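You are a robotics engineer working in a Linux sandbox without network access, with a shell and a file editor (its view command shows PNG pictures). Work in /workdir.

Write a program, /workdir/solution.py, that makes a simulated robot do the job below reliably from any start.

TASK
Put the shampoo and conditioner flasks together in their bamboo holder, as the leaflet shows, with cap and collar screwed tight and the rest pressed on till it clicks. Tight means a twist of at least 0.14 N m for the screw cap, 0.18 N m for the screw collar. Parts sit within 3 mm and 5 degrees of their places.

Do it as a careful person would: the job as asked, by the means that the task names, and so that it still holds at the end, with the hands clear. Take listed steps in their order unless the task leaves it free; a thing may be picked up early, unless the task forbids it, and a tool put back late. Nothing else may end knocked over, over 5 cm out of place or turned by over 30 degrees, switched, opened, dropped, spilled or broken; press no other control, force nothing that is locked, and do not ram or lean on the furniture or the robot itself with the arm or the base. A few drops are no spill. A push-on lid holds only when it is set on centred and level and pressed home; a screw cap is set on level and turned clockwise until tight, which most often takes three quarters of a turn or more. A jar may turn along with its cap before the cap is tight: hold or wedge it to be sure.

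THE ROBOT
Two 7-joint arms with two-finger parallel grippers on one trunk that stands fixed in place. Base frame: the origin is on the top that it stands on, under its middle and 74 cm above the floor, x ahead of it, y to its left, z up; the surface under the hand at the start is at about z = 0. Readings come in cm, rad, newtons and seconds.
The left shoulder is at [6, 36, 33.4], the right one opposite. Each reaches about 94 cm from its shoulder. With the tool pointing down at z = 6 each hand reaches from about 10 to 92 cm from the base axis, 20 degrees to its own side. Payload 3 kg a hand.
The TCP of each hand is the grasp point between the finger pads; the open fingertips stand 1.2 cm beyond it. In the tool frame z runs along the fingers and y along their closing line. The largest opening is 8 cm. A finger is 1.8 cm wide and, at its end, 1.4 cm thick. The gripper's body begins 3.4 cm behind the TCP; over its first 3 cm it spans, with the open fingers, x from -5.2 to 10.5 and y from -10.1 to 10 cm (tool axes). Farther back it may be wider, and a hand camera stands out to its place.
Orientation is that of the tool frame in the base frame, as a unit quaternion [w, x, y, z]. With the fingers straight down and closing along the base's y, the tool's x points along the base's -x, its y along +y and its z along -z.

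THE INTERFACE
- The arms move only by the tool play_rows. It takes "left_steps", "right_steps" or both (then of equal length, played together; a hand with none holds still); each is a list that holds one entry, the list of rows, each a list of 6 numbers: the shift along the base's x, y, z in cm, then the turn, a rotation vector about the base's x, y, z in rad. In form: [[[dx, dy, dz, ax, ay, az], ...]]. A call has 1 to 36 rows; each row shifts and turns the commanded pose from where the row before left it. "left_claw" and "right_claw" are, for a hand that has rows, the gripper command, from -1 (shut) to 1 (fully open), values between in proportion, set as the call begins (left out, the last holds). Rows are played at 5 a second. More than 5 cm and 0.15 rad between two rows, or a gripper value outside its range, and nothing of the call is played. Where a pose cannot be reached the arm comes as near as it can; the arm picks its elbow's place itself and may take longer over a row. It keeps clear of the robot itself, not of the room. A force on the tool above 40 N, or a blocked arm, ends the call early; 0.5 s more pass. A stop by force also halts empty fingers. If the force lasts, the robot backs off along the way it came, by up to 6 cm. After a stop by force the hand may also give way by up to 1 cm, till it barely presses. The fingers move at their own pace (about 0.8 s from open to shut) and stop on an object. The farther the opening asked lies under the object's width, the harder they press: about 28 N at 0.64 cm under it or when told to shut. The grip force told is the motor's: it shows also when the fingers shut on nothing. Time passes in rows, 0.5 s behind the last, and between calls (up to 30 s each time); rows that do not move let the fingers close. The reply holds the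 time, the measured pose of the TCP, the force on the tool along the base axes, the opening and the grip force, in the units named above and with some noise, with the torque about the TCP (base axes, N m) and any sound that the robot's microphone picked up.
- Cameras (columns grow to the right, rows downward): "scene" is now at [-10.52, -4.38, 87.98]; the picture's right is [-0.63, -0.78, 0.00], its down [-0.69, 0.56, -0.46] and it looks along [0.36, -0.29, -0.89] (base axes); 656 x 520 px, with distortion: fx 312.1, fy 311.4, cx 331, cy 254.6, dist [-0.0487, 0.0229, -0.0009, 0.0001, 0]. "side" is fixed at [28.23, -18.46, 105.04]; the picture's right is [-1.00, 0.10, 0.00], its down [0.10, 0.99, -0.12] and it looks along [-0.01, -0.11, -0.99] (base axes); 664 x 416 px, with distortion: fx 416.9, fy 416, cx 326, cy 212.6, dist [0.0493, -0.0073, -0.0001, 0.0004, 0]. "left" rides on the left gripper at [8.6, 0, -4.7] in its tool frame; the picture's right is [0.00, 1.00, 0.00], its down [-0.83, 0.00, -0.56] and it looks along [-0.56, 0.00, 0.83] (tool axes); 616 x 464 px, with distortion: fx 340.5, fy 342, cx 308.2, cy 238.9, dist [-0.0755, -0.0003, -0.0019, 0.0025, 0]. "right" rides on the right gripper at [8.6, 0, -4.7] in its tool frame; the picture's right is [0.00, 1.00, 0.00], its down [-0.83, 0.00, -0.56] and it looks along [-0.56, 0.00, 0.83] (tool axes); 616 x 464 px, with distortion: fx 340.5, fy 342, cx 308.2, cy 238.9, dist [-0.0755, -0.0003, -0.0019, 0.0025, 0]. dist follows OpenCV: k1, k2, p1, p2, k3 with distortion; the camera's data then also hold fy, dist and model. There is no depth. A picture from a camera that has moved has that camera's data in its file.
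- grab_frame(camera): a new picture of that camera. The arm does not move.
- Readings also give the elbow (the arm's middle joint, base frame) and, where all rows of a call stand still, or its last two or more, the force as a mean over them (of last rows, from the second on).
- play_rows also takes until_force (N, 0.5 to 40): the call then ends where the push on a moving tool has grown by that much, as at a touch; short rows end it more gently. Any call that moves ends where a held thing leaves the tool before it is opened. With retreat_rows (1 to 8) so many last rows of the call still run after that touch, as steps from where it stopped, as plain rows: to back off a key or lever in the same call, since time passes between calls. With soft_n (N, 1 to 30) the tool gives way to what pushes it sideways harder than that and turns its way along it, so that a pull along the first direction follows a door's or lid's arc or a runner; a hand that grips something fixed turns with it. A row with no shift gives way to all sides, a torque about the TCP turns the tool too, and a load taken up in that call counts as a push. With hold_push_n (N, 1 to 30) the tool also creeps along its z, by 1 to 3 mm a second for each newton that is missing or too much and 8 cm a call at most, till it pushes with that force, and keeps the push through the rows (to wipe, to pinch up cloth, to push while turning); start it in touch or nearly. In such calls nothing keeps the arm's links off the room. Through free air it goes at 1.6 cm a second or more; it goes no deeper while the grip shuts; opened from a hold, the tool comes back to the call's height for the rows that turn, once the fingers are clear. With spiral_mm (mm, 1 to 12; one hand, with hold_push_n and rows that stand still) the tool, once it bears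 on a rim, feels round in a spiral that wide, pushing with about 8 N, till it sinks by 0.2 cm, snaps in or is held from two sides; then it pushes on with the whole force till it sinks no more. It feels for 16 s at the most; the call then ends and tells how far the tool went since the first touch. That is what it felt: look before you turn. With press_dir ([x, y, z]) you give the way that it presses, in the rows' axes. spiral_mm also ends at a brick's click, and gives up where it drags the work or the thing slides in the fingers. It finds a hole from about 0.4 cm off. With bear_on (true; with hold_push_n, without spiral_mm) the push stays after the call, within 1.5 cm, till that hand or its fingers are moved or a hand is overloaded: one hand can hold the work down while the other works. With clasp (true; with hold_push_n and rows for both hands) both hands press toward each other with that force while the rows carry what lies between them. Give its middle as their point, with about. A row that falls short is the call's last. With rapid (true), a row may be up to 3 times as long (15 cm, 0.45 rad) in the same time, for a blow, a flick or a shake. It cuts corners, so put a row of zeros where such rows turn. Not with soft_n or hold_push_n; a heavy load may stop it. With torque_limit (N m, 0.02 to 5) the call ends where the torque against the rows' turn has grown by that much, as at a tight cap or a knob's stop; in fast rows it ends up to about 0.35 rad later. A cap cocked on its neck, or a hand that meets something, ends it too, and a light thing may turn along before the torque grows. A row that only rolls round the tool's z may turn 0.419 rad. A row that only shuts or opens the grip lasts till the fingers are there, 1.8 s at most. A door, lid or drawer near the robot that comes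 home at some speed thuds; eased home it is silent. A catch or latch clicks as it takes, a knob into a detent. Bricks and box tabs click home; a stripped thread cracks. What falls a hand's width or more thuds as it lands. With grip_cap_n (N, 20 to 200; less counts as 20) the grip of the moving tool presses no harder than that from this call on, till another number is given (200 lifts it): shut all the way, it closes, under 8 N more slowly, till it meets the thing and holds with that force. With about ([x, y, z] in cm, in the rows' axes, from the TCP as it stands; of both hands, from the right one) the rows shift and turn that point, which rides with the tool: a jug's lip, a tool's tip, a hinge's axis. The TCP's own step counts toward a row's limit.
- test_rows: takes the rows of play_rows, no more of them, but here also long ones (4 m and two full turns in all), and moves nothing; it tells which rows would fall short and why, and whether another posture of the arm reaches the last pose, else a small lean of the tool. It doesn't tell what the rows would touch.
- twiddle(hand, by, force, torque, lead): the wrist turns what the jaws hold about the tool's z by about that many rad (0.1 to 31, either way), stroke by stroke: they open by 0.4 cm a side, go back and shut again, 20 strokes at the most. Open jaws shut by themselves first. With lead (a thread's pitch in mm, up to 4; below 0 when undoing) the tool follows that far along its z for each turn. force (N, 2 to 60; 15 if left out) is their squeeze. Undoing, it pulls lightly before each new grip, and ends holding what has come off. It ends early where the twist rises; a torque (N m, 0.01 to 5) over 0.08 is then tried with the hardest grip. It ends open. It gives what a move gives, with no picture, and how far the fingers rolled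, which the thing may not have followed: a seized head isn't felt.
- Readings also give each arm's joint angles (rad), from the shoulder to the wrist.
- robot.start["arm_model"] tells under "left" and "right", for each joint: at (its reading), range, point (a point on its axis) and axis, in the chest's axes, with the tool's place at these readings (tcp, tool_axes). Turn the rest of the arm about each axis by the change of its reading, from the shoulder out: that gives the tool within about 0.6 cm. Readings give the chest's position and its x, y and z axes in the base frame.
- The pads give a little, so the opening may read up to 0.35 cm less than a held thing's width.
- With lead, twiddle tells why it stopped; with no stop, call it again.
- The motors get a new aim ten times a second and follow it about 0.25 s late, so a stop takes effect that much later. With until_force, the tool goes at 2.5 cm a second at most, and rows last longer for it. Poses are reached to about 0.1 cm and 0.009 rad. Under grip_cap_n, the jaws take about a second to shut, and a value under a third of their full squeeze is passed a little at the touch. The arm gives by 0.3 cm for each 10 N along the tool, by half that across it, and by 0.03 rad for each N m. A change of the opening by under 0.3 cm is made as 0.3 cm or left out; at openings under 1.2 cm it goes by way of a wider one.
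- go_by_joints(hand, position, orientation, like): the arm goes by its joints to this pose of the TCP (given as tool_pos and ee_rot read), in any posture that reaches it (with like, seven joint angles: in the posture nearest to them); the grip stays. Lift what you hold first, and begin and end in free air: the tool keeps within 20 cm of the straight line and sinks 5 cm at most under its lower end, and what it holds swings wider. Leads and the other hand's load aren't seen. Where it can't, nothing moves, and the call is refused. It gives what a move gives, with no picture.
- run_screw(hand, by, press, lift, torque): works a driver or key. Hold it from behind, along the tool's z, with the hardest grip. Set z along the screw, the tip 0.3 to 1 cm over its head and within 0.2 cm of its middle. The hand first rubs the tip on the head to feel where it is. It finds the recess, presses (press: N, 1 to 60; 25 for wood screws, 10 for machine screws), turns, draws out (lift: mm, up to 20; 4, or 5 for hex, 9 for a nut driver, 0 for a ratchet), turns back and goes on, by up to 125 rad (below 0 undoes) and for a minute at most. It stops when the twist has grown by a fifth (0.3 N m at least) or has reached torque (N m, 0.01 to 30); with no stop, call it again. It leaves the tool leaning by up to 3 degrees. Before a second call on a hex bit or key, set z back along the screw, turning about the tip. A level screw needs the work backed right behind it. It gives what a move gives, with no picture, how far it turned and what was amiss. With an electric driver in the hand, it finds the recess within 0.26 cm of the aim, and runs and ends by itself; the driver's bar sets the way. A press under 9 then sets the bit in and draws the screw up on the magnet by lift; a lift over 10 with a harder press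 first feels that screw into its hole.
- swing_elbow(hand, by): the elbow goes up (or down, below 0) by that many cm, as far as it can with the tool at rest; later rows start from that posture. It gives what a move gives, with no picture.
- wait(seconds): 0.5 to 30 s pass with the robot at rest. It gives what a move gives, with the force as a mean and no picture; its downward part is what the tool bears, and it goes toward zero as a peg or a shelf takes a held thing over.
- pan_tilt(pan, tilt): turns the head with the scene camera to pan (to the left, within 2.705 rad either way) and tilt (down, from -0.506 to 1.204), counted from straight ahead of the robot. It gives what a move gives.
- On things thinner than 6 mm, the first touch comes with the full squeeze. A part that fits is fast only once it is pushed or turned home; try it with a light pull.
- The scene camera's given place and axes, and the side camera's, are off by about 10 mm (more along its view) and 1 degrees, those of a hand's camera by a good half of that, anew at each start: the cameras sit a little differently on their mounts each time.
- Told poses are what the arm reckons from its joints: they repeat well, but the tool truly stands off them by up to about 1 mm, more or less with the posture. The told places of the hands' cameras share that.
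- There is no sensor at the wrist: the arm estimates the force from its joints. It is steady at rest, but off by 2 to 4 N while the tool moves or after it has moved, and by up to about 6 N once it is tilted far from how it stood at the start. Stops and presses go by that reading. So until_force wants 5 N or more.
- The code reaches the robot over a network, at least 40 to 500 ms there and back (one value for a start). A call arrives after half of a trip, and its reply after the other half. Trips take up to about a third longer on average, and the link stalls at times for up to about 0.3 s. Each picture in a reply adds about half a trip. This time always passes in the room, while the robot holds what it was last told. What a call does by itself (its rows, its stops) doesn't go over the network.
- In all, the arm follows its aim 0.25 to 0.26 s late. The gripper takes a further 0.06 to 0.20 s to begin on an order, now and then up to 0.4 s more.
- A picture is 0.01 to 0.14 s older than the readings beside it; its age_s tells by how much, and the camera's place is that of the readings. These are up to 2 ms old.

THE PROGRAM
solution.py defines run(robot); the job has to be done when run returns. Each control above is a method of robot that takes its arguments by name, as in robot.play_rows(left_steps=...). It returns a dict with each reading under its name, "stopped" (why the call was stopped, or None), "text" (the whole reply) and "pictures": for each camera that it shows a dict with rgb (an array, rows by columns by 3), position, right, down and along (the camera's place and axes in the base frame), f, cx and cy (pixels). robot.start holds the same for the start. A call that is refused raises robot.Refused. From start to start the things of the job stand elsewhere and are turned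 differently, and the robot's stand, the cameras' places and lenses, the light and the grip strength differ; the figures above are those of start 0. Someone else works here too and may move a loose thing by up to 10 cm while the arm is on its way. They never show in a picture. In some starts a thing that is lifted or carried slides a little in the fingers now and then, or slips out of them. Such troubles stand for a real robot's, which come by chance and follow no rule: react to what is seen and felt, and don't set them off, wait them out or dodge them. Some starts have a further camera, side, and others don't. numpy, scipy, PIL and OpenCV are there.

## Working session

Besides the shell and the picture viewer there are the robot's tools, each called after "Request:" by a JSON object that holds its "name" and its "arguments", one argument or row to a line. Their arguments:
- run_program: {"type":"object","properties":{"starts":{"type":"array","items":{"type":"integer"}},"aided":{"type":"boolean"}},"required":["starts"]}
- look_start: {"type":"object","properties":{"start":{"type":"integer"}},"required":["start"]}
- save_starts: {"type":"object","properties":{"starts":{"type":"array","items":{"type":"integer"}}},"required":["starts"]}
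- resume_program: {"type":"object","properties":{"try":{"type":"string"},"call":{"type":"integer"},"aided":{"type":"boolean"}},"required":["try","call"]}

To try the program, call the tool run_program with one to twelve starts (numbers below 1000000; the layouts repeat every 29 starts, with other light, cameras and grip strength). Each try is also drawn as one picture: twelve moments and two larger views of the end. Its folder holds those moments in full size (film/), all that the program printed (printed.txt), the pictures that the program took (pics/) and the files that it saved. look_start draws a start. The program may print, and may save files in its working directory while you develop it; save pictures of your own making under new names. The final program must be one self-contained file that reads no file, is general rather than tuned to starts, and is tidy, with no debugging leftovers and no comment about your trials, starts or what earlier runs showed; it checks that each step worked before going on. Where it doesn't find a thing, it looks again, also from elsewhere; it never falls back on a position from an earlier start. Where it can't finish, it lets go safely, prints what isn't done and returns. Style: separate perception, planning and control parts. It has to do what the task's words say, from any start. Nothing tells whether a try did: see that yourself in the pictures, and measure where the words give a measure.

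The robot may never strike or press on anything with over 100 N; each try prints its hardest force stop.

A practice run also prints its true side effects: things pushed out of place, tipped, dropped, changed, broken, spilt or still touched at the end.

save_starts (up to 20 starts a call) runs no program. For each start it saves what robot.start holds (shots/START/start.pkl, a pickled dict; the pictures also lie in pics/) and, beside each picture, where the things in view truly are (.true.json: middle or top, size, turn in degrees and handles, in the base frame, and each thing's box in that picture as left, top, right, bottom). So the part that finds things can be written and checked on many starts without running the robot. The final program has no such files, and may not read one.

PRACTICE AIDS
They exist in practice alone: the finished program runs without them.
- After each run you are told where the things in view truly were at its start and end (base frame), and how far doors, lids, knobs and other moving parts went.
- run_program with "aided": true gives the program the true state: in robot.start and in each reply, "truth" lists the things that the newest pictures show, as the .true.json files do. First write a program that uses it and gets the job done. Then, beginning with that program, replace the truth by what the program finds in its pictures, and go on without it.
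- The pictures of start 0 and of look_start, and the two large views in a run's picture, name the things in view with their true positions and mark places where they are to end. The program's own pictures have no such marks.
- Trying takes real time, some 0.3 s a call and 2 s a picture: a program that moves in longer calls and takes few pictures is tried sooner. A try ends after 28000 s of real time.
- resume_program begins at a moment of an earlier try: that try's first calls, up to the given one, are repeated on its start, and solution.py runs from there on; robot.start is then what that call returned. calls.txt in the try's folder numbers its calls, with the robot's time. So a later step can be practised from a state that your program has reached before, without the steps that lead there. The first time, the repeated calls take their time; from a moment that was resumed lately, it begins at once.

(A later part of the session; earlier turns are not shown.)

```bash
cd /workdir && cat dev/k_see.py dev/k_fit.py
```

```text
# --------------------------------------------------------------------------
# Perception: finding a thing in a picture
# --------------------------------------------------------------------------

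WORK_AREA = np.array([(-15, -80), (90, 80)])

# seen: the share of the thing that is in view; fill: the share of that which has its colours;
# merit: about 1.5 where its colours and edges are all there, and under 0.5 for a chance match
Match = namedtuple("Match", "pose seen fill merit")


def unexplained(view, things):
    """The colour odds of a picture, without what the robot and the known things account for."""
    odds = view.odds * (view.fingers == 0)[..., None]
    odds[view.robot_mask, WHITE] = 0
    for name, T in things.items():
        model = MODELS[name]
        for colour in range(WOOD) if name == LEAFLET else model.colours:
            points = LEAFLET_HULL if name == LEAFLET else model.patches.points[model.patches.colours == colour]
            mask, points = np.zeros(view.size[::-1], np.uint8), apply(T, points)
            points = points[unit(points - view.eye) @ view.frame[:3, 2] > 0.52]
            if not len(points):
                continue
            view.fill(mask, points)
            grown = cv2.dilate(mask, np.ones((2 * min(12, int(0.6 * view.scale(points.mean(0)))) + 3,) * 2, np.uint8)) > 0
            for channel in (YELLOW, BAMBOO) if colour in (YELLOW, BAMBOO) else (colour,):
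                odds[grown, channel] = 0
    return odds


def printed(view, odds):
    """Odds in which only paper with fine print counts as white."""
    light = view.tones[..., 2]
    busy = cv2.blur(np.minimum(np.abs(light - cv2.GaussianBlur(light, (0, 0), 2.5)), 0.12), (17, 17))
    odds = odds.copy()
    odds[..., WHITE] = np.clip((busy - 0.025) / 0.02, 0, 1) * (cv2.blur(odds[..., WOOD], (9, 9)) < 0.4)
    odds[view.robot_mask, WHITE] = 0.3
    return odds


def gaping(view, name, T):
    """From -1 to 1, how plainly an upturned hollow part shows a lit rim over a dark inner wall; 0 for any other."""
    if T[2, 2] > -0.9 or SHAPES[name].foot_bore is None or view.scale(T[:3, 3]) < 6:
        return 0
    (a, b, _), colour = SHAPES[name].foot_bore, int(SHAPES[name].rings[0, 3])
    rim, wall = (apply(T, ring_points(*ring, ANGLES)) for ring in ((0, a + 0.09, b + 0.09), (0.7, a, b)))
    shown = view.shows(wall) & ~MODELS[name].hides(T, view.eye, wall, -0.03)
    rim, wall = view.project(rim[shown]), view.project(wall[shown])
    darker = (view.lookup(view.tones, rim, 2) - view.lookup(view.tones, wall, 2)) * view.lookup(view.odds, rim, colour)
    return np.clip((np.median(darker) - 0.55) / 0.25, -1, 1) if len(darker) > 3 else 0


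def matched(view, name, T, others, odds=None):
    """How well a picture bears out that a thing is at a pose."""
    model, odds = MODELS[name], view.odds if odds is None else odds
    points, colours, scale = apply(T, model.patches.points), model.patches.colours, view.scale(apply(T, model.middle))
    area = np.maximum(0, (unit(view.eye - points) * (model.patches.normals @ T[:3, :3].T)).sum(1))
    area[area > 0] *= ~model.hides(T, view.eye, points[area > 0], -0.03)
    pixels = view.project(points)
    seen = area * view.shows(points, others) * view.lookup(view.lit, pixels)
    shares = np.bincount(colours, seen)
    outline = view.outline({name: T}, others) if shares.max() > 2 else None
    if outline is None or (outline.colours < 0).sum() < 4:
        return Match(T, 0, 0, 0)
    fills = np.bincount(colours, seen * view.lookup(odds, pixels, colours)) / np.maximum(shares, 1e-6)
    fill = min(1, np.average(fills, weights=np.sqrt(shares) * (shares > 2)))
    rim = selected(outline, (outline.colours < 0).any(1))
    sharpness = min(1, 0.3 + 1.5 * np.average(view.evidence(rim, 1)[1].max(1), weights=rim.lengths))
    beyond = rim.pixels + rim.normals * np.where(rim.colours[:, :1] < 0, -1, 1) * (2.5 + 0.25 * scale)
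    hull = cv2.convexHull(pixels.astype(np.float32))
    outside = rim.lengths * [cv2.pointPolygonTest(hull, (float(u), float(v)), False) < 0 for u, v in beyond]
    spill = min(1, view.lookup(odds, beyond, rim.colours.max(1)) @ outside / max(1, outside.sum()))
    accounted, found = view.agreement(outline, 0.6 + 0.025 * scale)
    edges = (accounted - 0.3 * outline.lengths @ (1 - found)) / (2 * PI * model.radius * scale)
    upset = 0.05 * (1 - T[2, 2]) - 0.28 * gaping(view, name, T)      # things mostly stand upright
    return Match(T, seen.sum() / area.sum(), fill, fill * sharpness * (1 - 0.8 * spill) + edges - upset)


def ranked(matches):
    return sorted(matches, key=lambda match: -match.merit)


def turned_round(name, T):
    """The pose that is most easily taken for T: the part stood on its other end, or laid the other way round."""
    R = T[:3, :3] @ turn([PI, 0, 0]) if abs(T[2, 2]) > 0.99 else yawed(PI) @ T[:3, :3]
    return shifted(SHAPES[name].grounded(R), middle_of(name, T) * [1, 1, 0])


def resting_poses(name):
    """For each way in which a thing can rest at the origin, its poses turned this way and that."""
    if name not in SHAPES:
        return [[pose(rotation=yawed(k * PI / 12)) for k in range(24)]]
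    shape = SHAPES[name]
    turns = [range(24) if 0 < rest.tilt < PI else range(1 if shape.round else 12) for rest in shape.rests]
    return [[pose(rotation=yawed(k * PI / 12)) @ rest.pose for k in ks] for rest, ks in zip(shape.rests, turns)]


def key_colour(name):
    return MODELS[name].colours[-1 if name in (SHAMPOO, CONDITIONER) else 0]


def seeds(view, name, odds):
    """Pixels in the middle of patches of a thing's colour that are not too broad for it."""
    model = MODELS[name]
    mask = (cv2.GaussianBlur(odds[..., key_colour(name)], (0, 0), 1.0) > 0.5).astype(np.uint8)
    depth = cv2.distanceTransform(mask, cv2.DIST_L2, 3)
    rows, columns = np.nonzero((depth > 1.3) & (depth == cv2.dilate(depth, np.ones((7, 7), np.uint8))))
    pixels, found = np.c_[columns, rows][np.argsort(-depth[rows, columns])], []
    for pixel, point in zip(pixels, view.level_points(pixels, min(model.middle[2], view.eye[2] / 2)) if len(pixels) else ()):
        size, breadth = model.radius * view.scale(point), depth[pixel[1], pixel[0]]
        if (WORK_AREA[0] < point[:2]).all() and (point[:2] < WORK_AREA[1]).all() and 0.04 * size < breadth < 1.1 * size:
            if all(np.linalg.norm(pixel - other) > 0.7 * size for other in found):
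                found.append(pixel)
    return found[:12]


def guess_at(view, name, odds, seed, rest):
    """The place near a pixel where a thing in a resting pose matches the colours best: (score, pose)."""
    model = MODELS[name]
    patches = selected(model.patches, slice(200))
    anchor = apply(rest, patches.points[patches.colours == key_colour(name)].mean(0))
    place = view.level_points([seed], anchor[2])[0]
    points = apply(rest, patches.points) + place - anchor
    area = (unit(view.eye - points) * (patches.normals @ rest[:3, :3].T)).sum(1)
    pixels, front, size = view.project(points), area > 0.15, model.radius * view.scale(place)
    if front.sum() < 10:
        return 0, rest
    weights = area[front] / np.sqrt(np.bincount(patches.colours[front], area[front]))[patches.colours[front]]
    hull = cv2.convexHull(pixels.astype(np.float32))[:, 0]
    lengths = np.r_[0, np.cumsum(np.linalg.norm(np.roll(hull, -1, 0) - hull, axis=1))]
    halo = np.c_[[np.interp(np.arange(24) / 24, lengths / lengths[-1], np.r_[hull[:, i], hull[0, i]]) for i in (0, 1)]].T
    halo += unit(halo - halo.mean(0)) * (2 + 0.18 * size)
    shifts = np.stack(np.meshgrid(*[np.linspace(-0.75, 0.75, 11)] * 2), -1).reshape(-1, 2) * size
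    scores = view.lookup(odds, pixels[front] + shifts[:, None], patches.colours[front]) @ weights / weights.sum()
    scores -= 0.7 * view.lookup(odds, halo + shifts[:, None], model.colours[0]).mean(1)
    return scores.max(), shifted(rest, view.level_points([seed + shifts[scores.argmax()]], anchor[2])[0] - anchor)


def rivals(view, name, odds, seed):
    """The likeliest poses of a thing near a pixel, some for each way in which it can rest: (score, pose)."""
    found = []
    for poses in resting_poses(name):
        guesses, kept = sorted((guess_at(view, name, odds, seed, rest) for rest in poses), key=lambda guess: -guess[0]), []
        for score, T in guesses:
            if score > guesses[0][0] - 0.15 and all(np.linalg.norm(pose_gap(T, other)[3:]) > 0.4 for _, other in kept):
                kept.append((score, T))
        found += kept[:4]
    return sorted(found, key=lambda guess: -guess[0])


def detections(view, name, others, riders={}):
    """Poses at which a picture may show a thing at rest on the table, the best first. riders: what sits on it, and where."""
    odds, found = unexplained(view, others), []
    odds = printed(view, odds) if name == LEAFLET else odds
    places = sorted((rivals(view, name, odds, seed) for seed in seeds(view, name, odds)), key=lambda guesses: -guesses[0][0])
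    for guesses in places[:4]:
        here = []
        for score, T in guesses:
            if score < max(0.3, guesses[0][0] - 0.3) or (len(here) == 4 and here[0].merit < 0.3):
                break
            about = {**others, **{rider: T @ X for rider, X in riders.items()}}
            T = fitted(view, {name: T}, about, middle_of(name, T), on_table(0.15 + MODELS[name].radius / 10, 0.15))[0] @ T
            here = ranked(here + [matched(view, name, T, about, odds)])
        found += here[:1]
    return ranked(found)


# --------------------------------------------------------------------------
# Perception: laying outlines on the edges in a picture. Parameters are counted
# in deviations from what was expected; a freedom is the twist for each of them.
# --------------------------------------------------------------------------

Trace = namedtuple("Trace", "slopes weights contrast likeness")
MountFit = namedtuple("MountFit", "mount poses doubt agreement")    # agreement: the share of each picture's outline that fits

MOUNT_DOUBT = np.array([0.6] * 3 + [0.015] * 3)
ARM_DOUBT = 0.04
MODEL_DOUBT = 0.03
MOUNT_TRIES = 7


def on_table(shift, spin):
    return np.diag([shift, shift, 0, 0, 0, spin])[[0, 1, 5]]


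def twisted(twist, pivot=np.zeros(3)):
    """The motion that shifts by twist[:3] and turns by twist[3:] about the pivot."""
    return pose(pivot + twist[:3], turn(twist[3:])) @ pose(-pivot)


def traced(view, outline, reach, pivot):
    return Trace(view.slopes(outline, pivot), outline.lengths / 12, *view.evidence(outline, reach))


def best_guess(trace, x):
    """The parameters, among many tried, under which the most pieces lie on edges; x is where the trace was taken."""
    random, reach, best, spread = np.random.default_rng(0), trace.likeness.shape[1] // 2, x, 1.2
    rows = np.arange(len(trace.weights))
    for width in (reach / 8, reach / 12, 0):
        table = cv2.GaussianBlur(trace.likeness, (0, 1), max(width, 0.8), borderType=cv2.BORDER_REPLICATE)
        table = np.c_[table, table.mean(1)] * trace.weights[:, None]
        tried = best + random.normal(0, spread, (400, len(x))) * (np.arange(400) > 0)[:, None]
        columns = np.round((tried - x) @ trace.slopes.T).astype(int) + reach
        columns[(columns < 0) | (columns > 2 * reach)] = -1
        best, spread = tried[(8 * table[rows, columns].sum(1) - (tried ** 2).sum(1) / 2).argmax()], spread / 2.5
    return best


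def settled(trace, x, start):
    """Least squares from start on, with each piece drawn to the likeliest edge near it."""
    reach, rows = trace.likeness.shape[1] // 2, np.arange(len(trace.weights))
    before, here, after = trace.contrast[:, :-2], trace.contrast[:, 1:-1], trace.contrast[:, 2:]
    peaks = np.arange(1 - reach, reach) + np.clip((after - before) / (2 * np.maximum(2 * here - before - after, 1e-6)), -1, 1)
    strength = np.where((here >= before) & (here >= after), trace.likeness[:, 1:-1], 0) ** 2
    for width in (2.0, 1.5, 1.0, 1.0):
        misses = peaks - (trace.slopes @ (start - x))[:, None]
        chances = strength * np.exp(-misses ** 2 / (2 * width ** 2))
        chosen = chances.argmax(1)
        weights = 4 * trace.weights * chances[rows, chosen] / (chances.sum(1) + 0.05) * np.sqrt(strength[rows, chosen])
        information = (trace.slopes.T * weights) @ trace.slopes + np.eye(len(x))
        start = start + np.linalg.solve(information, trace.slopes.T @ (weights * misses[rows, chosen]) - start)
    return start, information


def fitted(view, group, others, pivot, freedom, searches=2):
    """The motion that lays the outline of some things (name: pose) on the picture, and what doubt of it is left."""
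    x, information = np.zeros(len(freedom)), np.eye(len(freedom))
    scale = view.scale(pivot)
    stray = scale * np.abs(freedom[:, :3]).max()
    for stage in range(searches + 2):
        motion = twisted(x @ freedom, pivot)
        outline = view.outline({name: motion @ T for name, T in group.items()}, others)
        if not len(outline.points):
            break
        reach = int(np.clip(2.5 * stray / (stage + 1), 7, 36)) if stage < searches else 5
        trace = traced(view, outline, reach, apply(motion, pivot))
        trace = trace._replace(slopes=trace.slopes @ freedom.T, weights=trace.weights / (1 + (MODEL_DOUBT * scale) ** 2))
        x, information = settled(trace, x, best_guess(trace, x) if stage < searches else x)
    return twisted(x @ freedom, pivot), np.sqrt(np.diag(np.linalg.inv(information)))


def best_mount(views, poses):
    """The best of several fits of a camera's mount, begun from different guesses."""
    random, best = np.random.default_rng(0), mount_fit(views, poses, np.zeros(6))
    for attempt in range(MOUNT_TRIES):
        guess = pose_gap(np.eye(4), best.mount) / MOUNT_DOUBT if attempt % 2 == 0 else np.zeros(6)
        fit = mount_fit(views, poses, guess + random.normal(0, 0.8 if attempt % 2 else 0.3, 6))
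        best = max(best, fit, key=lambda fit: fit.agreement.sum())
    for view in views:
        view.set_mount(best.mount)
    return best


def mount_fit(views, poses, guess):
    """The camera's place on its mount and the things' poses that fit several pictures."""
    freedom, pivots = on_table(0.7, 0.1), {name: middle_of(name, T) for name, T in poses.items()}
    columns = {key: slice(6 + 3 * i, 9 + 3 * i) for i, key in enumerate([*poses, *views])}
    x = np.r_[guess, np.zeros(3 * len(columns))]
    for stage, reach in enumerate((24, 14, 8, 5, 5, 5)):
        mount, traces, pulls = twisted(x[:6] * MOUNT_DOUBT), [], []
        now = {name: twisted(x[columns[name]] @ freedom, pivots[name]) @ T for name, T in poses.items()}
        for view in views:
            view.set_mount(mount)
            things = {name: shifted(T, x[columns[view]] * ARM_DOUBT) for name, T in now.items()}
            outlines = {name: view.outline({name: T}, things) for name, T in things.items()}
            for name, outline in {**outlines, **({None: view.pad_outline()} if stage else {})}.items():
                if len(outline.points) < 8:
                    continue
                trace = traced(view, outline, reach, view.eye)
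                shift, slopes = trace.slopes[:, :3], np.zeros((len(outline.points), len(x)))
                slopes[:, :6] = -(trace.slopes.reshape(-1, 3) @ view.frame[:3, :3]).reshape(-1, 6) * MOUNT_DOUBT
                own = shift * 0.2
                if name:
                    slopes[:, columns[name]] = view.slopes(outline, middle_of(name, things[name])) @ freedom.T
                    slopes[:, columns[view]] = shift * ARM_DOUBT
                    own = np.c_[slopes[:, columns[name]], 0.7 * shift @ unit(pivots[name] - view.eye)]
                traces.append(trace._replace(slopes=slopes))
                if stage < 3:
                    alone, zero = trace._replace(slopes=own / (1 + stage / 2)), np.zeros(own.shape[1])
                    pulls.append(alone.slopes @ settled(alone, zero, best_guess(alone, zero))[0])
        trace = joined(traces)
        if pulls:
            x = x + agreed_step(trace, np.concatenate(pulls), x)
        else:
            x, information = settled(trace, x, x)
    outlines = [joined([view.outline(now, {}), view.pad_outline()]) for view in views]
    agreement = [np.average(view.agreement(outline, 1.0)[1], weights=outline.lengths) for view, outline in zip(views, outlines)]
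    return MountFit(mount, now, np.sqrt(np.diag(np.linalg.inv(information))[:6]), np.array(agreement))


def agreed_step(trace, pulls, x):
    """The change of the parameters that moves most pieces as far as they are pulled."""
    step = np.zeros(len(x))
    for width in (10, 5, 3, 2):
        trust = trace.weights / (1 + ((trace.slopes @ step - pulls) / width) ** 2) ** 2
        step = np.linalg.solve((trace.slopes.T * trust) @ trace.slopes + np.eye(len(x)), trace.slopes.T @ (trust * pulls) - x)
    return step
```

View /tmp/m178.png

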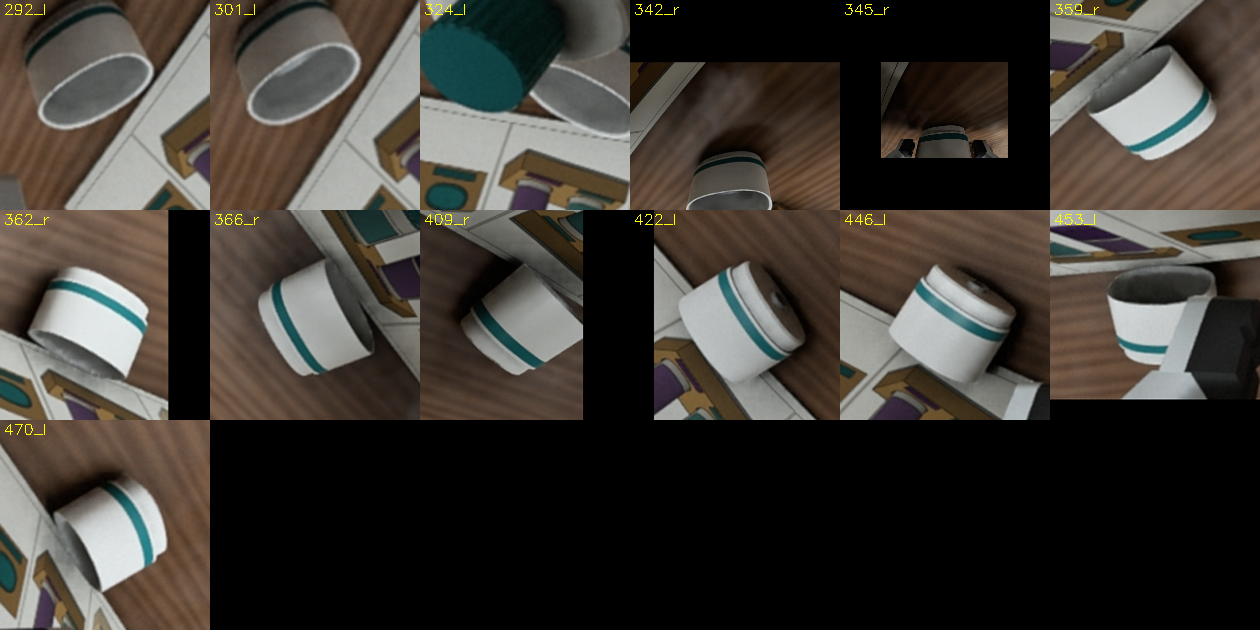

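```bash
cd /workdir && cat dev/k_view.py dev/k_model.py
```

```text
# --------------------------------------------------------------------------
# Perception: one picture
# --------------------------------------------------------------------------

DARK = 12           # pixel values under this are mostly grain
WOOD_TONE = np.array([0.33, -0.28, 0.5])     # log ratios of red and blue to green, and log brightness
COLOUR_ODDS = np.array([     # log odds of each colour against wood, as a polynomial in a pixel's tone
    (9.2, -50.7, -26.7, -0.2, -13.4, 2.3, 0.5, 32.8, -6.5, 6),
    (4, -99.4, -72.2, -0.3, 28.5, -18, -1.1, 42, -12.2, 0.1),
    (0.7, -6.2, 35.7, -2.1, 44.5, 10.7, -0.4, 20.6, 7.5, -6.3),
    (-3.3, -35.2, 4.3, -2.2, 66.3, 21.8, 0.1, 1.1, -3, -23.2),
    (-3.4, -81.4, -69.7, -4.2, 24.1, 8.9, 2.1, 53.6, -26.6, -18.9),
    (-1.7, -71.7, -70.3, 2.3, -0.4, -32.1, 1.6, -9.9, -6.1, 0.9)], np.float32)
COARSE = 4          # pixels to a cell of the robot's depth map
FINGER_PIECES = [((-0.95, 0.95), (0, 1.65), (-0.9, 1.15), 0.0), ((-1.0, 1.0), (0.7, 1.75), (-4.5, -0.5), -0.5)]    # x, y, z, slant
PAD_EDGES = np.array([[(0.88, 0.25, 0.96), (0.88, 0.8, 0.96)], [(0.88, 0.93, 0.75), (0.88, 0.93, -0.4)],
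                      [(-0.88, 0.8, -0.53), (-0.88, 0.2, -0.53)]])

Outline = namedtuple("Outline", "points pixels normals lengths colours")    # colours: left and right; -1 is the background


def relative_change(change, level):
    """A change of colour against the colour there, with hue counting more than brightness."""
    brighter = (change * unit(level)).sum(-1, keepdims=True) * unit(level)
    return (3 * change - 2 * brighter) / np.linalg.norm(level, axis=-1, keepdims=True)


class View:
    """A picture, with where its camera stood and what the robot hides in it."""

    def __init__(self, camera, picture, joints, tool, opening, mount=np.eye(4)):
        self.camera, self.tool, self.opening = camera, tool, opening
        self.lens = np.array([[picture["f"], 0, picture["cx"]], [0, picture.get("fy", picture["f"]), picture["cy"]], [0, 0, 1]])
        self.distortion = np.array(picture.get("dist", np.zeros(5)), float)
        axes = turn(rotvec_of(np.c_[picture["right"], picture["down"], picture["along"]]))
        self.told = pose(picture["position"] if tool is None else tool[:3, 3] + axes @ CAMERA_AXES.T @ CAMERA_PLACE, axes)
        self.image = cv2.GaussianBlur(picture["rgb"].astype(np.float32), (0, 0), 0.7)
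        self.size = np.array(self.image.shape[1::-1])
        logs = np.log(self.image + DARK / 2)
        self.tones = np.dstack([logs[..., 0] - logs[..., 1], logs[..., 2] - logs[..., 1], logs.mean(-1) - 4])
        self.odds, self.lit, self.things = None, None, {}
        self.set_mount(mount)
        self.robot_depth = self.depth_of_robot(joints)[:self.size[1], :self.size[0]]
        self.robot_mask = np.isfinite(self.robot_depth)

    def set_mount(self, mount):
        self.frame = self.told @ mount
        self.eye, self.fingers = self.frame[:3, 3], np.zeros(self.size[::-1], np.uint8)
        for side in () if self.tool is None else (-1, 1):
            for *sides, slant in FINGER_PIECES:
                x, y, z = np.array(np.meshgrid(*sides)).reshape(3, -1)
                self.fill(self.fingers, apply(self.tool, np.c_[x, side * (self.opening / 2 + y + slant * (z - z.max())), z]))

    def depth_of_robot(self, joints):
        cells = np.stack(np.meshgrid(*(np.arange(COARSE // 2, n + COARSE // 2, COARSE) for n in self.size)), -1)
        rays = self.rays(cells)
        depth = np.full(len(rays), np.inf, np.float32)
        for hand in HANDS:
            frames = link_frames(hand, joints[hand])
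            spheres = np.c_[arm_spheres(frames)[0], ARM_SPHERES[:, 4]]
            gripper = np.c_[placed_spheres(frames[0, 8], tool_spheres(WIDEST)), tool_spheres(WIDEST)[:, 3]]
            for *centre, radius in spheres[~FOREARM] if hand == self.camera else np.vstack([spheres, gripper]):
                along = rays @ (centre - self.eye)
                chord = radius ** 2 + along ** 2 - ((centre - self.eye) ** 2).sum()
                hit = (chord > 0) & (along > 0)
                depth[hit] = np.minimum(depth[hit], along[hit] - np.sqrt(chord[hit]))
        for solid in CAMERA_MAST[:-1] + ARM_FEET:
            along, going = np.zeros(len(rays)), np.arange(len(rays))
            for _ in range(24):
                gap = solid.distance(self.eye + along[going, None] * rays[going])
                along[going] += gap
                depth[going[gap < 0.1]] = np.minimum(depth, along)[going[gap < 0.1]]
                going = going[(gap >= 0.1) & (along[going] < 150)]
        return cv2.resize(depth.reshape(cells.shape[:2]), None, fx=COARSE, fy=COARSE, interpolation=cv2.INTER_NEAREST)

    def cast(self):
        """How far the table's wood is off its usual tone, or None if too little of it is seen in good light."""
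        points = np.array([(x, y, 0.0) for x in range(8, 56) for y in range(-44, 45)])
        tones = self.lookup(self.tones, self.project(points[self.shows(points)])) - WOOD_TONE
        tones = tones[(np.hypot(tones[:, 0], tones[:, 1]) < 0.22) & (np.abs(tones[:, 2]) < 0.7)]
        return np.median(tones, 0) * [1, 1, 0] if len(tones) > 300 else None

    def classify(self, cast):
        """Works out for each pixel the chance of each colour, and how deep in shade it is."""
        u, v, light = np.moveaxis(self.tones - cast.astype(np.float32), -1, 0)
        terms = np.dstack([np.ones_like(u), u, v, light, u * u, v * v, light * light, u * v, u * light, v * light])
        logs = np.dstack([terms @ COLOUR_ODDS.T, np.zeros_like(u)])
        odds = np.exp(logs - logs.max(-1, keepdims=True))
        self.lit = np.clip((light + 1.7) / 0.5, 0, 1)
        self.odds = np.dstack([odds * (self.lit / odds.sum(-1))[..., None], np.clip((1.2 - light) / 2.2, 0, 1)])
        self.odds[..., [YELLOW, BAMBOO]] += 0.6 * self.odds[..., [BAMBOO, YELLOW]]

    def fill(self, mask, points):
        cv2.fillConvexPoly(mask, cv2.convexHull(self.project(points).round().astype(np.int32)), 1)

    def project(self, points):
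        """Pixels of points; those behind or far beside the camera land outside the picture."""
        local = (points - self.eye) @ self.frame[:3, :3]
        x, y = (local[..., i] / np.maximum(local[..., 2], np.hypot(local[..., 0], local[..., 1]) / 1.8 + 1e-6) for i in (0, 1))
        k1, k2, p1, p2, k3 = self.distortion
        r = x * x + y * y
        radial = 1 + r * (k1 + r * (k2 + r * k3))
        u, v = x * radial + 2 * p1 * x * y + p2 * (r + 2 * x * x), y * radial + 2 * p2 * x * y + p1 * (r + 2 * y * y)
        return np.stack([u, v], -1) * np.diag(self.lens)[:2] + self.lens[:2, 2]

    def rays(self, pixels):
        flat = cv2.undistortPoints(np.array(pixels, float).reshape(-1, 1, 2), self.lens, self.distortion)[:, 0]
        return unit(np.c_[flat, np.ones(len(flat))]) @ self.frame[:3, :3].T

    def lookup(self, layer, pixels, *channel):
        u, v = (np.clip(pixels[..., i].round().astype(int), 0, self.size[i] - 1) for i in (0, 1))
        return layer[(v, u, *channel)]

    def shows(self, points, things={}, margin=0.1):
        """Which points lie in the picture and are not hidden by the robot or by things (name: pose)."""
        pixels = self.project(points)
        shown = ((pixels > 3) & (pixels < self.size - 4)).all(1) & (self.lookup(self.fingers, pixels) == 0)
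        shown &= self.lookup(self.robot_depth, pixels) > np.linalg.norm(points - self.eye, axis=1) - 2
        for name, T in things.items():
            shown[shown] = ~MODELS[name].hides(T, self.eye, points[shown], margin)
        return shown

    def coverage(self, points):
        """How surely a small part at each of these points would have been noticed."""
        return (self.scale(points) > 6) * np.mean([self.shows(points + 1.5 * yawed(k * PI / 2)[0], self.things) for k in range(4)], 0) ** 2

    def level_points(self, pixels, height):
        """Where the rays through pixels meet a level plane; far off for those that don't."""
        rays = self.rays(pixels)
        return self.eye + rays * np.abs(self.eye[2] - height) / np.maximum(rays[:, 2:] * np.sign(height - self.eye[2]), 0.01)

    def scale(self, point):
        """Pixels to a cm at a point."""
        return self.lens[0, 0] / np.linalg.norm(point - self.eye, axis=-1)

    def outline(self, group, others):
        """The visible pieces of the contours and creases of some things, with others standing about."""
        things = {**others, **group}
        return joined([self.contours(name, T, {other: X for other, X in things.items() if other != name})
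                       for name, T in group.items()])

    def contours(self, name, T, others):
        model = MODELS[name]
        sight = unit(apply(inverse(T), self.eye) - model.edges.points)
        facing = np.einsum("nsi,ni->ns", model.edges.normals, sight) > 0
        wanted = (facing[:, 0] != facing[:, 1]) | (facing[:, 0] & model.edges.sharp)
        edges, colours = selected(model.edges, wanted), np.where(facing, model.edges.colours, -1)[wanted]
        outline = self.pieces(apply(T, edges.points), edges.spans @ T[:3, :3].T, colours)
        shown = self.shows(outline.points, others) & (outline.lengths > 0.3)
        shown[shown] = ~model.hides(T, self.eye, outline.points[shown], -0.03)
        return selected(outline, shown)

    def pad_outline(self):
        ends = np.concatenate([(PAD_EDGES + [0, self.opening / 2, 0]) * [1, side, 1] for side in (-1, 1)])
        marks = apply(self.tool, np.linspace(ends[:, 0], ends[:, 1], 7))
        points, spans = (marks[1:] + marks[:-1]).reshape(-1, 3) / 2, np.diff(marks, axis=0).reshape(-1, 3)
        return self.pieces(points, spans, np.tile(np.repeat([(SHADE, -1), (-1, SHADE)], len(PAD_EDGES), 0), (6, 1)))

    def pieces(self, points, spans, colours):
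        along = self.project(points + spans / 2) - self.project(points - spans / 2)
        return Outline(points, self.project(points), unit(along[:, ::-1] * [-1, 1]), np.linalg.norm(along, axis=1), colours)

    def evidence(self, outline, reach):
        """For each piece of an outline and each step across it, how much the picture there looks like that edge."""
        steps = np.arange(-reach - 2, reach + 3)
        pixels = outline.pixels[:, None] + steps[:, None] * outline.normals[:, None]
        sideways = (outline.normals[:, ::-1] * [1, -1] * np.minimum(outline.lengths / 3, 2)[:, None])[:, None]
        rgb = np.mean([cv2.remap(self.image, (pixels + k * sideways).astype(np.float32), None, cv2.INTER_LINEAR,
                                 borderMode=cv2.BORDER_REPLICATE) for k in (-1, 0, 1)], 0)
        change, level = rgb[:, 3:-1] - rgb[:, 1:-3], cv2.blur(rgb, (9, 1), borderType=cv2.BORDER_REPLICATE)[:, 2:-2] + DARK
        contrast = np.linalg.norm(relative_change(change, level), axis=-1)
        likeness = contrast / (contrast + 0.25)
        own = np.where(outline.colours < 0, outline.colours[:, ::-1], outline.colours)
        left, right = self.lookup(self.odds, pixels[:, :-4], own[:, :1]), self.lookup(self.odds, pixels[:, 4:], own[:, 1:])
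        open_left, open_right = (outline.colours < 0).T[..., None]
        match = np.where(open_left, right - left / 2, np.where(open_right, left - right / 2, (left + right) / 2))
        return contrast, (likeness * (0.25 + 0.75 * np.maximum(match, 0))).astype(np.float32)

    def ridges(self):
        """The edges that the picture itself shows: their pixels, normals and weights."""
        level = cv2.blur(self.image, (7, 7)) + DARK
        dx, dy = (relative_change(cv2.Sobel(self.image, -1, *order) / 4, level) for order in ((1, 0), (0, 1)))
        xx, yy, xy = (dx * dx).sum(-1), (dy * dy).sum(-1), (dx * dy).sum(-1)
        contrast = np.sqrt((xx + yy + np.hypot(xx - yy, 2 * xy)) / 2)
        rows, columns = np.nonzero(contrast > 0.08 + 3 / level.mean(-1))
        angles = np.arctan2(2 * xy[rows, columns], (xx - yy)[rows, columns]) / 2
        pixels, normals = np.c_[columns, rows], np.c_[np.cos(angles), np.sin(angles)]
        before, here, after = (map_coordinates(contrast, (pixels + k * normals).T[::-1], order=1) for k in (-1, 0, 1))
        pixels = pixels + normals * ((after - before) / (2 * np.maximum(2 * here - before - after, 1e-6)))[:, None]
        crest = (here > before) & (here >= after)
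        return pixels[crest], normals[crest], (here ** 2 / (here ** 2 + 0.06))[crest]

    def agreement(self, outline, width):
        """How much of the picture's edges an outline accounts for, and how surely each of its pieces is there."""
        pixels, normals, weights = self.ridges
        near = ((pixels > outline.pixels.min(0) - 4) & (pixels < outline.pixels.max(0) + 4)).all(1)
        pairs = KDTree(pixels[near]).sparse_distance_matrix(KDTree(outline.pixels), outline.lengths.max() / 2 + 3, output_type="ndarray")
        ridge, piece = pairs["i"], pairs["j"]
        across = ((pixels[near][ridge] - outline.pixels[piece]) * outline.normals[piece]).sum(1)
        hits = np.exp(-across ** 2 / (2 * width ** 2)) * (normals[near][ridge] * outline.normals[piece]).sum(1) ** 8
        hits *= pairs["v"] ** 2 - across ** 2 < (outline.lengths[piece] / 2 + 0.7) ** 2
        accounted, found = np.zeros(near.sum()), np.zeros(len(outline.pixels))
        np.maximum.at(accounted, ridge, hits)
        np.maximum.at(found, piece, hits)
        return accounted @ weights[near], found

    def slopes(self, outline, pivot):
        """How far each piece moves across itself, in pixels, for a shift and for a turn about the pivot."""
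        gradient = np.stack([((self.project(outline.points + step) - outline.pixels) * outline.normals).sum(1)
                             for step in np.eye(3) / 100], 1) * 100
        return np.c_[gradient, np.cross(outline.points - pivot, gradient)]


# --------------------------------------------------------------------------
# Perception: how the things look
# --------------------------------------------------------------------------

GRAIN = 0.35        # size of a model's patches
ANGLES = np.arange(48) * PI / 24

Patches = namedtuple("Patches", "points normals colours areas")
Edges = namedtuple("Edges", "points spans normals colours sharp")   # normals, colours: of the left and right patch


def joined(records):
    return type(records[0])(*map(np.concatenate, zip(*records)))


def selected(record, index):
    return type(record)(*(field[index] for field in record))


def mesh(rings, colours, grain=GRAIN, paint=None):
    """Patches and edges of the surface between closed rings of points, with one colour from each ring to the next."""
    rows, tints = [], []
    for low, high, colour in zip(rings, rings[1:], colours):
        count = math.ceil(np.linalg.norm(high - low, axis=1).max() / grain)
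        rows += [low + (high - low) * k / count for k in range(count)]
        tints += [colour] * count
    grid = np.array(rows + [rings[-1]])
    onward = np.roll(grid, -1, 1)
    normals = np.cross(onward[1:] - grid[:-1], grid[1:] - onward[:-1]) / 2
    points = (grid[1:] + grid[:-1] + onward[1:] + onward[:-1]) / 4
    colours = np.repeat(tints, grid.shape[1]).reshape(points.shape[:2])
    painted = colours if paint is None else paint(points, colours)
    areas, normals = np.linalg.norm(normals, axis=-1), unit(normals)

    def edges(start, end, sides, tinted):
        sharp = ((sides(normals)[..., 0, :] * sides(normals)[..., 1, :]).sum(-1) < 0.87) | (tinted & (np.ptp(sides(painted), axis=2) > 0))
        return Edges(((start + end) / 2).reshape(-1, 3), (end - start).reshape(-1, 3), sides(normals).reshape(-1, 2, 3),
                     sides(painted).reshape(-1, 2), sharp.ravel())

    round_about = edges(grid[1:-1], onward[1:-1], lambda a: np.stack([a[1:], a[:-1]], 2), paint is None)
    upward = edges(grid[:-1], grid[1:], lambda a: np.stack([np.roll(a, 1, 1), a], 2), True)
    return Patches(points.reshape(-1, 3), normals.reshape(-1, 3), painted.ravel(), areas.ravel()), joined([round_about, upward])


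def oblong(length, width, z, count, middle=(0, 0)):
    """A ring of points round a rectangle, with count of them on each side."""
    corners = np.array([(1, -1), (1, 1), (-1, 1), (-1, -1), (1, -1)]) * [length / 2, width / 2] + middle
    flat = np.vstack([np.linspace(a, b, count, endpoint=False) for a, b in zip(corners, corners[1:])])
    return np.c_[flat, np.full(len(flat), z)]


def within_oval(points, a, b, power=OVAL_POWER):
    return np.abs(points[..., 0] / np.maximum(a, 1e-3)) ** power + np.abs(points[..., 1] / np.maximum(b, 1e-3)) ** power < 1


class Model:
    """A thing's surface. meets(rays, margin) tells which rays, each a row of points, pass through it."""

    def __init__(self, meshes, meets, keep=lambda points: np.ones(len(points), bool)):
        self.meets, self.edges = meets, joined([edges for _, edges in meshes])
        patches = joined([selected(meshes[0][0], keep(meshes[0][0].points))] + [patches for patches, _ in meshes[1:]])
        marks = (np.arange(500) + np.random.default_rng(0).random(500)) / 500 * patches.areas.sum()
        self.patches = selected(patches, np.random.default_rng(0).permutation(np.searchsorted(np.cumsum(patches.areas), marks)))
        self.colours = np.argsort(-np.bincount(self.patches.colours))[:len(set(self.patches.colours))]
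        self.middle = (patches.points.min(0) + patches.points.max(0)) / 2
        self.radius = np.linalg.norm(patches.points - self.middle, axis=1).max() + GRAIN

    def hides(self, T, eye, points, margin):
        """Which points the thing, at pose T and grown by a margin, hides from the eye."""
        eye, points = apply(inverse(T), eye), apply(inverse(T), points)
        rays = unit(eye - points)
        nearest = ((self.middle - points) * rays).sum(1)
        half = np.sqrt(np.maximum(0, (self.radius + margin) ** 2 + nearest ** 2 - ((self.middle - points) ** 2).sum(1)))
        first, last = np.maximum(0.08, nearest - half), np.minimum(nearest + half, np.linalg.norm(eye - points, axis=1))
        hidden = last > first
        if hidden.any():
            steps = first[hidden, None] + (last - first)[hidden, None] * np.linspace(0, 1, 28) ** 1.5
            hidden[hidden] = self.meets(points[hidden, None] + steps[..., None] * rays[hidden, None], margin)
        return hidden


def part_model(shape):
    top, foot, (z, a, b) = shape.top_bore, shape.foot_bore, shape.rings[:, :3].T
    below = [(foot[2], *foot[:2]), (0, *foot[:2])] if foot else [(0, 0, 0)]
    above = [(z[-1], *top[:2]), (z[-1] - top[2], *top[:2])] if top else [(z[-1], 0, 0)]
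    profile = below + list(shape.rings[:, :3]) + above
    colours = [shape.rings[0, 3]] * len(below) + list(shape.rings[:, 3]) + [shape.rings[-1, 3]] * len(above)

    def label(points, colours):
        return np.where(np.abs(points[..., 1]) < shape.label_gap, WHITE, colours)

    def meets(rays, margin):
        height, power = rays[..., 2], 2 if shape.round else OVAL_POWER
        inside = within_oval(rays, np.interp(height, z, a) + margin, np.interp(height, z, b) + margin, power)
        level, hollow = (height > -margin) & (height < z[-1] + margin), np.zeros_like(inside)
        for bore, depth in ((top, z[-1] - height), (foot, height)):
            if bore:
                hollow |= (depth < bore[2] - margin) & within_oval(rays, bore[0] - margin, bore[1] - margin, power)
        return (level & inside & ~hollow).any(1) | ((level & hollow).any(1) & (level & ~inside).any(1))

    rings = [ring_points(*ring, ANGLES) for ring in profile]
    return Model([mesh(rings, np.array(colours, int), paint=label if shape.label_gap else None)], meets)


def holder_model():
    length, width, height = HOLDER_SIZE
    meshes = [mesh([oblong(length * k, width * k, z, 24) for k, z in ((0, 0), (1, 0), (1, height), (0, height))], [BAMBOO] * 3, 0.7)]
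    pockets = [np.array(step.seat) for step in STEPS if step.base == HOLDER]
    for (x, y, floor), colour in zip(pockets, (TEAL, PURPLE)):
        rings = ((height, 3.6, 2.35), (height, 3.45, 2.2), (height - 0.2, 3.25, 2.0), (floor, 3.25, 2.0), (floor, 0, 0))
        meshes.append(mesh([ring_points(*ring, ANGLES) + (x, y, 0) for ring in rings], [BAMBOO] * 4, 0.7))
        rings = [oblong(*size, height, 10, (x, -3.35)) for size in ((7.4, 1.5), (7.2, 1.3), (0, 0))]
        meshes.append(mesh(rings, [BAMBOO, colour], 0.7))

    def in_pocket(points, margin):
        return np.any([within_oval(points - pocket, 3.35 - margin, 2.1 - margin) & (points[..., 2] > pocket[2] + margin)
                       for pocket in pockets], 0)

    def meets(rays, margin):
        return ((np.abs(rays - [0, 0, height / 2]) < HOLDER_SIZE / 2 + margin).all(-1) & ~in_pocket(rays, margin)).any(1)

    def bare(points):
        labelled = (np.abs(np.abs(points[:, 0]) - pockets[1][0]) < 3.7) & (np.abs(points[:, 1] + 3.35) < 0.75)
        return (points[:, 2] > 0) & ~in_pocket(points, -0.25) & ~labelled

    return Model(meshes, meets, bare)


def leaflet_model():
    width, height = LEAFLET_SIZE
    face = LEAFLET_SHEET @ pose([0, 0, height / 2], turn([PI / 2, 0, 0]))
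    rings = [apply(face, oblong(width * k, height * k, z, 30)) for k, z in ((0, -0.01), (1, 0), (0, 0.01))]
    ridge = apply(LEAFLET_SHEET, [0, 0, height])

    def meets(rays, margin):
        spread = (ridge[1] - LEAFLET_SHEET[1, 3]) * (1 - rays[..., 2] / ridge[2])
        return ((np.abs(rays[..., 0]) < width / 2 + margin) & (np.abs(rays[..., 1] - ridge[1]) < spread + margin)).any(1)

    return Model([mesh(rings, [WHITE, WHITE], 2.0)], meets)


MODELS = {HOLDER: holder_model(), LEAFLET: leaflet_model(), **{name: part_model(shape) for name, shape in SHAPES.items()}}
LEAFLET_HULL = np.vstack([MODELS[LEAFLET].patches.points, oblong(LEAFLET_SIZE[0], 26, 0, 8, (0, 3.5))])
```

```bash
cd /workdir && cat dev/lib.py | head -80; echo ------; cat dev/t_drop.py | head -40; echo -----; cat dev/x_log.py dev/x_watch.py | head -120; cat runs/027_start178/pics/359_right.json
```

```text
import sys,glob,json,pickle,time,os
for m in os.environ.get('MODS','geom parts arm coll model plan').split(): exec(compile(open(f'/workdir/dev/k_{m}.py').read(),f'k_{m}.py','exec'))
def true_pose(t):
    n=t['name']; R=yawed(math.radians(t['yaw']))
    if n in(HOLDER,LEAFLET): return pose(t['centre'][:2]+[0],R)
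    h=SHAPES[n].height
    if t['tilt']>45: R=R@turn([math.radians(t['tilt'])*(-1 if n==SHAMPOO else 1),0,0])
    return pose(t['centre'],R)@pose([0,0,-h/2])
def layout(i):
    th={}
    for k in (i,i+29):
        for f in glob.glob(f'/workdir/shots/{k}/pics/*.true.json'):
            for t in json.load(open(f))['things']: th[t['name']]=t
    return {n:true_pose(t) for n,t in th.items()}
------
import json,glob,re,sys
import numpy as np
for d in sorted(sum([glob.glob(f'/workdir/runs/{r}_*') for r in sys.argv[1:]],[])):
    try: C=json.load(open(d+'/calls.json')); L=open(d+'/log.txt').read().split('\n')
    except Exception as e: continue
    n=0
    for j,l in enumerate(L):
        m=re.match(r'\s*#(\d+) ',l)
        if m: n=int(m[1])
        m=re.match(r'.*: the (.*) slipped',l)
        if not m: continue
        name=m[1]; i=n
        while not(isinstance(C[i][2],dict) and 'left_tool_pos' in C[i][2]) : i-=1
        c,k,r=C[i]; h=k.get('hand') or ('left' if 'left_steps' in k else 'right'); p=np.array(r[h+'_tool_pos'])
        f=next((re.search(r'\[(.*?)\] tilt (\d+)',x) for x in L[j:] if 'found '+name in x),None)
        q=f and np.array(f[1].split(),float)
        what=[x for x in L[:j] if re.match(r'#\d+ t=\S+ (put_down|fit|carry_out)',x)][-1].split()[2]
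        print(f"{d.split('/')[-1]:13s} {name:18s} {what:9s} z={p[2]:5.1f}",'NOT FOUND' if f is None else f"went {np.linalg.norm((q-p)[:2]):4.1f} to {q[:2].round()} tilt {f[2]}")
-----


import pickle,time,traceback
LAST={'n':0}; VIEWS=[]
def _dump(o,f):
    import json
    def enc(x):
        if isinstance(x,np.ndarray): return int(x.sum()) if x.ndim==3 else x.round(4).tolist()
        if isinstance(x,np.generic): return x.item()
        return str(x)
    json.dump(o,open(f,'w'),default=enc)
def _brief(r,h):
    extra=[l for l in r['text'].split('\n') if not l.startswith(('left','right','chest','head ','head,','t:','stopped','truth','stops so far'))]
    return f"t={r['t']} p={r[h+'_tool_pos']} F={r[h+'_ft_force']} o={r[h+'_opening']} {re.sub(r' .(left|right) hand.: the force on the tool changed.*',' TOUCH',r['stopped'] or '')[:150]} {str(extra)[:200] if extra else ''}"
class Logged:
    def __init__(s,robot): s.r=robot; s.start=robot.start; s.Refused=robot.Refused; s.log=[('start',{},robot.start)]
    def __getattr__(s,name):
        def f(**k):
            LAST['n']+=1
            try: r=getattr(s.r,name)(**k)
            except s.Refused as e:
                s.log.append((name,k,str(e))); print(f"  #{LAST['n']} {name} REFUSED {e}"); raise
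            s.log.append((name,k,{a:b for a,b in r.items() if a not in('pictures','truth')})); LAST['reply']=r
            h=k.get('hand') or ('left' if 'left_steps' in k else 'right')
            opts={a:b for a,b in k.items() if a in('until_force','hold_push_n','spiral_mm','by')}
            if 'left_tool_pos' in r and (opts or r['stopped'] or 'heard' in r['text'] or 'short' in r['text'].split('truth')[0]): print(f"  #{LAST['n']} {name} {h} {opts} {_brief(r,h)}")
            return r
        return f
def _trace(cls,names):
    for n in names:
        def wrap(f,n=n):
            def g(self,*a,**k):
                d=''
                if a and isinstance(a[0],Transfer): d=f"{a[0].name} {a[0].hand} cost {a[0].cost:.1f} lean {math.degrees(math.acos(min(1,-a[0].pick.tool[2,2]))):.0f} at {a[0].pick.tool[:3,3].round(1)} spot {None if a[0].spot is None else a[0].spot[:3,3].round(1)}"
                elif a and isinstance(a[0],Step): d=a[0].name
                LAST['job']=self; print(f"#{LAST['n']} t={self.arms.state['t']} {n} {d}")
                return f(self,*a,**k)
            return g
        setattr(cls,n,wrap(getattr(cls,n)))
_trace(Job,'survey calibrate carry_out put_down fit confirm press_again screw_again withdraw look_at'.split())
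_run=run
_Z={'shampoo flask':8.9,'conditioner flask':8.9,'inner vial':15.1,'neck plug':16.4,'screw cap':16.4,'nozzle insert':17.9,'screw collar':16.0,'oval compartment':16.8,'tall flask top':17.3,'short flask top':19.3}
def _check(robot):
    T={}
    for c in ('scene','left','right'):
        t=robot.grab_frame(camera=c).get('truth') or []; T.update({a['name']:a for a in (t['things'] if isinstance(t,dict) else t)})
    bad=[]
    for s in STEPS if T else []:
        root=s
        while root.base!=HOLDER: root=step_of(root.base)
        if s.name not in T or root.name not in T: bad.append(s.name+' unseen'); continue
        a,b=T[s.name],T[root.name]; d=np.array(a['centre'])-[*b['centre'][:2],_Z[s.name]]; y=0 if SHAPES[s.name].round else (a['yaw']-b['yaw']+90)%180-90
        if np.linalg.norm(d)>.18 or a['tilt']>2 or abs(y)>3.5: bad.append(f"{s.name} {d.round(2)} tilt {a['tilt']} yaw {y}")
    return 'CHECK '+('; '.join(bad) if bad else 'ok' if T else 'unaided')
def run(robot):
    if getattr(robot,'offline',False) is True: return _logged(robot)
    import io; text=io.StringIO()
    with contextlib.redirect_stdout(text): _logged(robot)
    open('log.txt','w').write(text.getvalue()); lines=text.getvalue().split('\n')
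    print('\n'.join(l[:110] for l in lines if l and not l.startswith(('#','  #','   v','   mount','   CAL')))[-900:])
    print('BAD',sum(' BAD' in l for l in lines),'LOST',sum(' LOST ' in l for l in lines),'REFUSED',sum('REFUSED' in l for l in lines),'again',[l.split(' ',2)[2] for l in lines if '_again' in l and 'vial' not in l],_check(robot))
def _logged(robot):
    L=Logged(robot); t0=time.process_time()
    try: _run(L)
    except Exception: traceback.print_exc(file=__import__('sys').stdout)
    finally:
        print('cpu',round(time.process_time()-t0),'robot time',LAST['job'].arms.state['t'],'views',len(VIEWS),'calls',LAST['n'],'MB',__import__('resource').getrusage(0).ru_maxrss//1024)
        if getattr(robot,'offline',False) is not True:
            _dump([(n,k,r if isinstance(r,str) else {a:b for a,b in r.items() if a not in('pictures','truth','text','arm_model')}) for n,k,r in L.log],'calls.json')
            _dump(VIEWS,'views.json')


# dev only: records the views, and prints how perception compares with the truth where a run is aided
def _err(view,name,T):
    t=view.rec['truth'].get(name)
    if t is None: return '' if not view.rec['truth'] else 'NOT IN TRUTH'
    if name==LEAFLET: return f"err {(T[:2,3]-t['centre'][:2]).round(1)} yaw {math.degrees(heading_of(T))-t['yaw']:.1f}"
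    d=middle_of(name,T)-t['centre']; a=math.degrees(tilt_of(T))-t['tilt']
    y=(math.degrees(heading_of(T))-t['yaw']+90)%180-90 if name==HOLDER or not SHAPES[name].round else 0
    return f"err {d.round(2)} tilt {a:.0f} yaw {y:.0f}"+(' BAD' if np.linalg.norm(d)>(.45 if view.camera in LAST['job'].eyes.mounts else 4) or abs(a)>12 else '')
def _watch():
    E=dict(Eyes.__dict__)
    def view(s,camera,picture,joints,tool,opening):
        v=E['view'](s,camera,picture,joints,tool,opening); t=LAST['reply'].get('truth') or []; t=t['things'] if isinstance(t,dict) else t; w=s.world
        v.rec=dict(camera=camera,picture=picture,joints=joints,opening=opening,tool=tool,truth={a['name']:a for a in t},poses=dict(w.poses),doubts=dict(w.doubts),lost=list(w.lost),bases=dict(w.bases),
                   held=LAST['job'].held,asked=[],call=LAST['n'],mount=s.mounts.get(camera),cast=np.median(s.casts[camera],0) if s.casts[camera] else np.zeros(3),vouched=list(s.vouched))
        v.n=len(VIEWS); VIEWS.append(v.rec); return v
    def discover(s,v,names):
        found=E['discover'](s,v,names)
        if names: v.rec['asked'].append(('discover',list(names)))
        for n in found: print(f'   v{v.n} found {n} {middle_of(n,s.world.poses[n]).round(1)} tilt {math.degrees(tilt_of(s.world.poses[n])):.0f}',_err(v,n,s.world.poses[n]))
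        return found
    def review(s,v,subject=None,held=None,strict=False):
        v.rec['asked'].append(('review',subject,strict)); before=dict(s.world.poses); d0=s.world.doubts[LEAFLET]
        moved=E['review'](s,v,subject,held,strict)
        for n in moved: print(f'   v{v.n} {"LOST" if n in s.world.lost else "MOVED"} {n} by {pose_gap(before[n],s.world.poses[n]).round(1)}',_err(v,n,s.world.poses[n]))
        if subject and subject not in moved: print(f'   v{v.n} sight {subject} by {pose_gap(before[subject],s.world.poses[subject])[[0,1,5]].round(2)}',_err(v,subject,s.world.poses[subject]))
        if s.world.doubts[LEAFLET]<d0: print(f'   v{v.n} leaflet refined',_err(v,LEAFLET,s.world.poses[LEAFLET]))
        return moved
    def calibrate(s,views):
        if views: views[-1].rec['asked'].append(('calibrate',[v.n for v in views]))
        good=E['calibrate'](s,views)
        if good: print('   mount',views[0].camera,pose_gap(np.eye(4),s.mounts[views[0].camera]).round(3),'holder',_err(views[0],HOLDER,s.world.poses[HOLDER]))
        else: print('   CALIBRATION FAILED',len(views))
        return good
    def locate_held(s,v,name):
        v.rec['asked'].append(('held',name)); T=E['locate_held'](s,v,name); R=v.tool[:3,:3].T
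        print(f'   v{v.n} held {name}','NOT SEEN' if T is None else f'by {(R@(middle_of(name,T)-middle_of(name,s.world.poses[name]))).round(2)} {np.degrees(R@pose_gap(s.world.poses[name],T)[3:]).round(0)} '+_err(v,name,T))
        return T
    def rise_on_seat(s,v,step):
        v.rec['asked'].append(('rise',step.name)); z=E['rise_on_seat'](s,v,step); t=v.rec['truth'].get(step.name)
        print(f'   v{v.n} rise {step.name}',z if z is None else round(z,2),'' if t is None else f"true {t['foot_top_z']} tilt {t['tilt']} {_err(v,step.name,s.world.poses[step.name])}")
        return z
    for f in (view,discover,review,calibrate,locate_held,rise_on_seat): setattr(Eyes,f.__name__,f)
_watch()
{"position": [36.93, -2.2, 30.82], "right": [-1.0, 0.001, 0.0043], "down": [0.0031, 0.8276, 0.5613], "along": [-0.0029, 0.5613, -0.8276], "f": 340.5, "cx": 308.2, "cy": 238.9, "fy": 342.0, "dist": [-0.0755, -0.0003, -0.0019, 0.0025, 0], "model": "radial", "age_s": 0.093}
```

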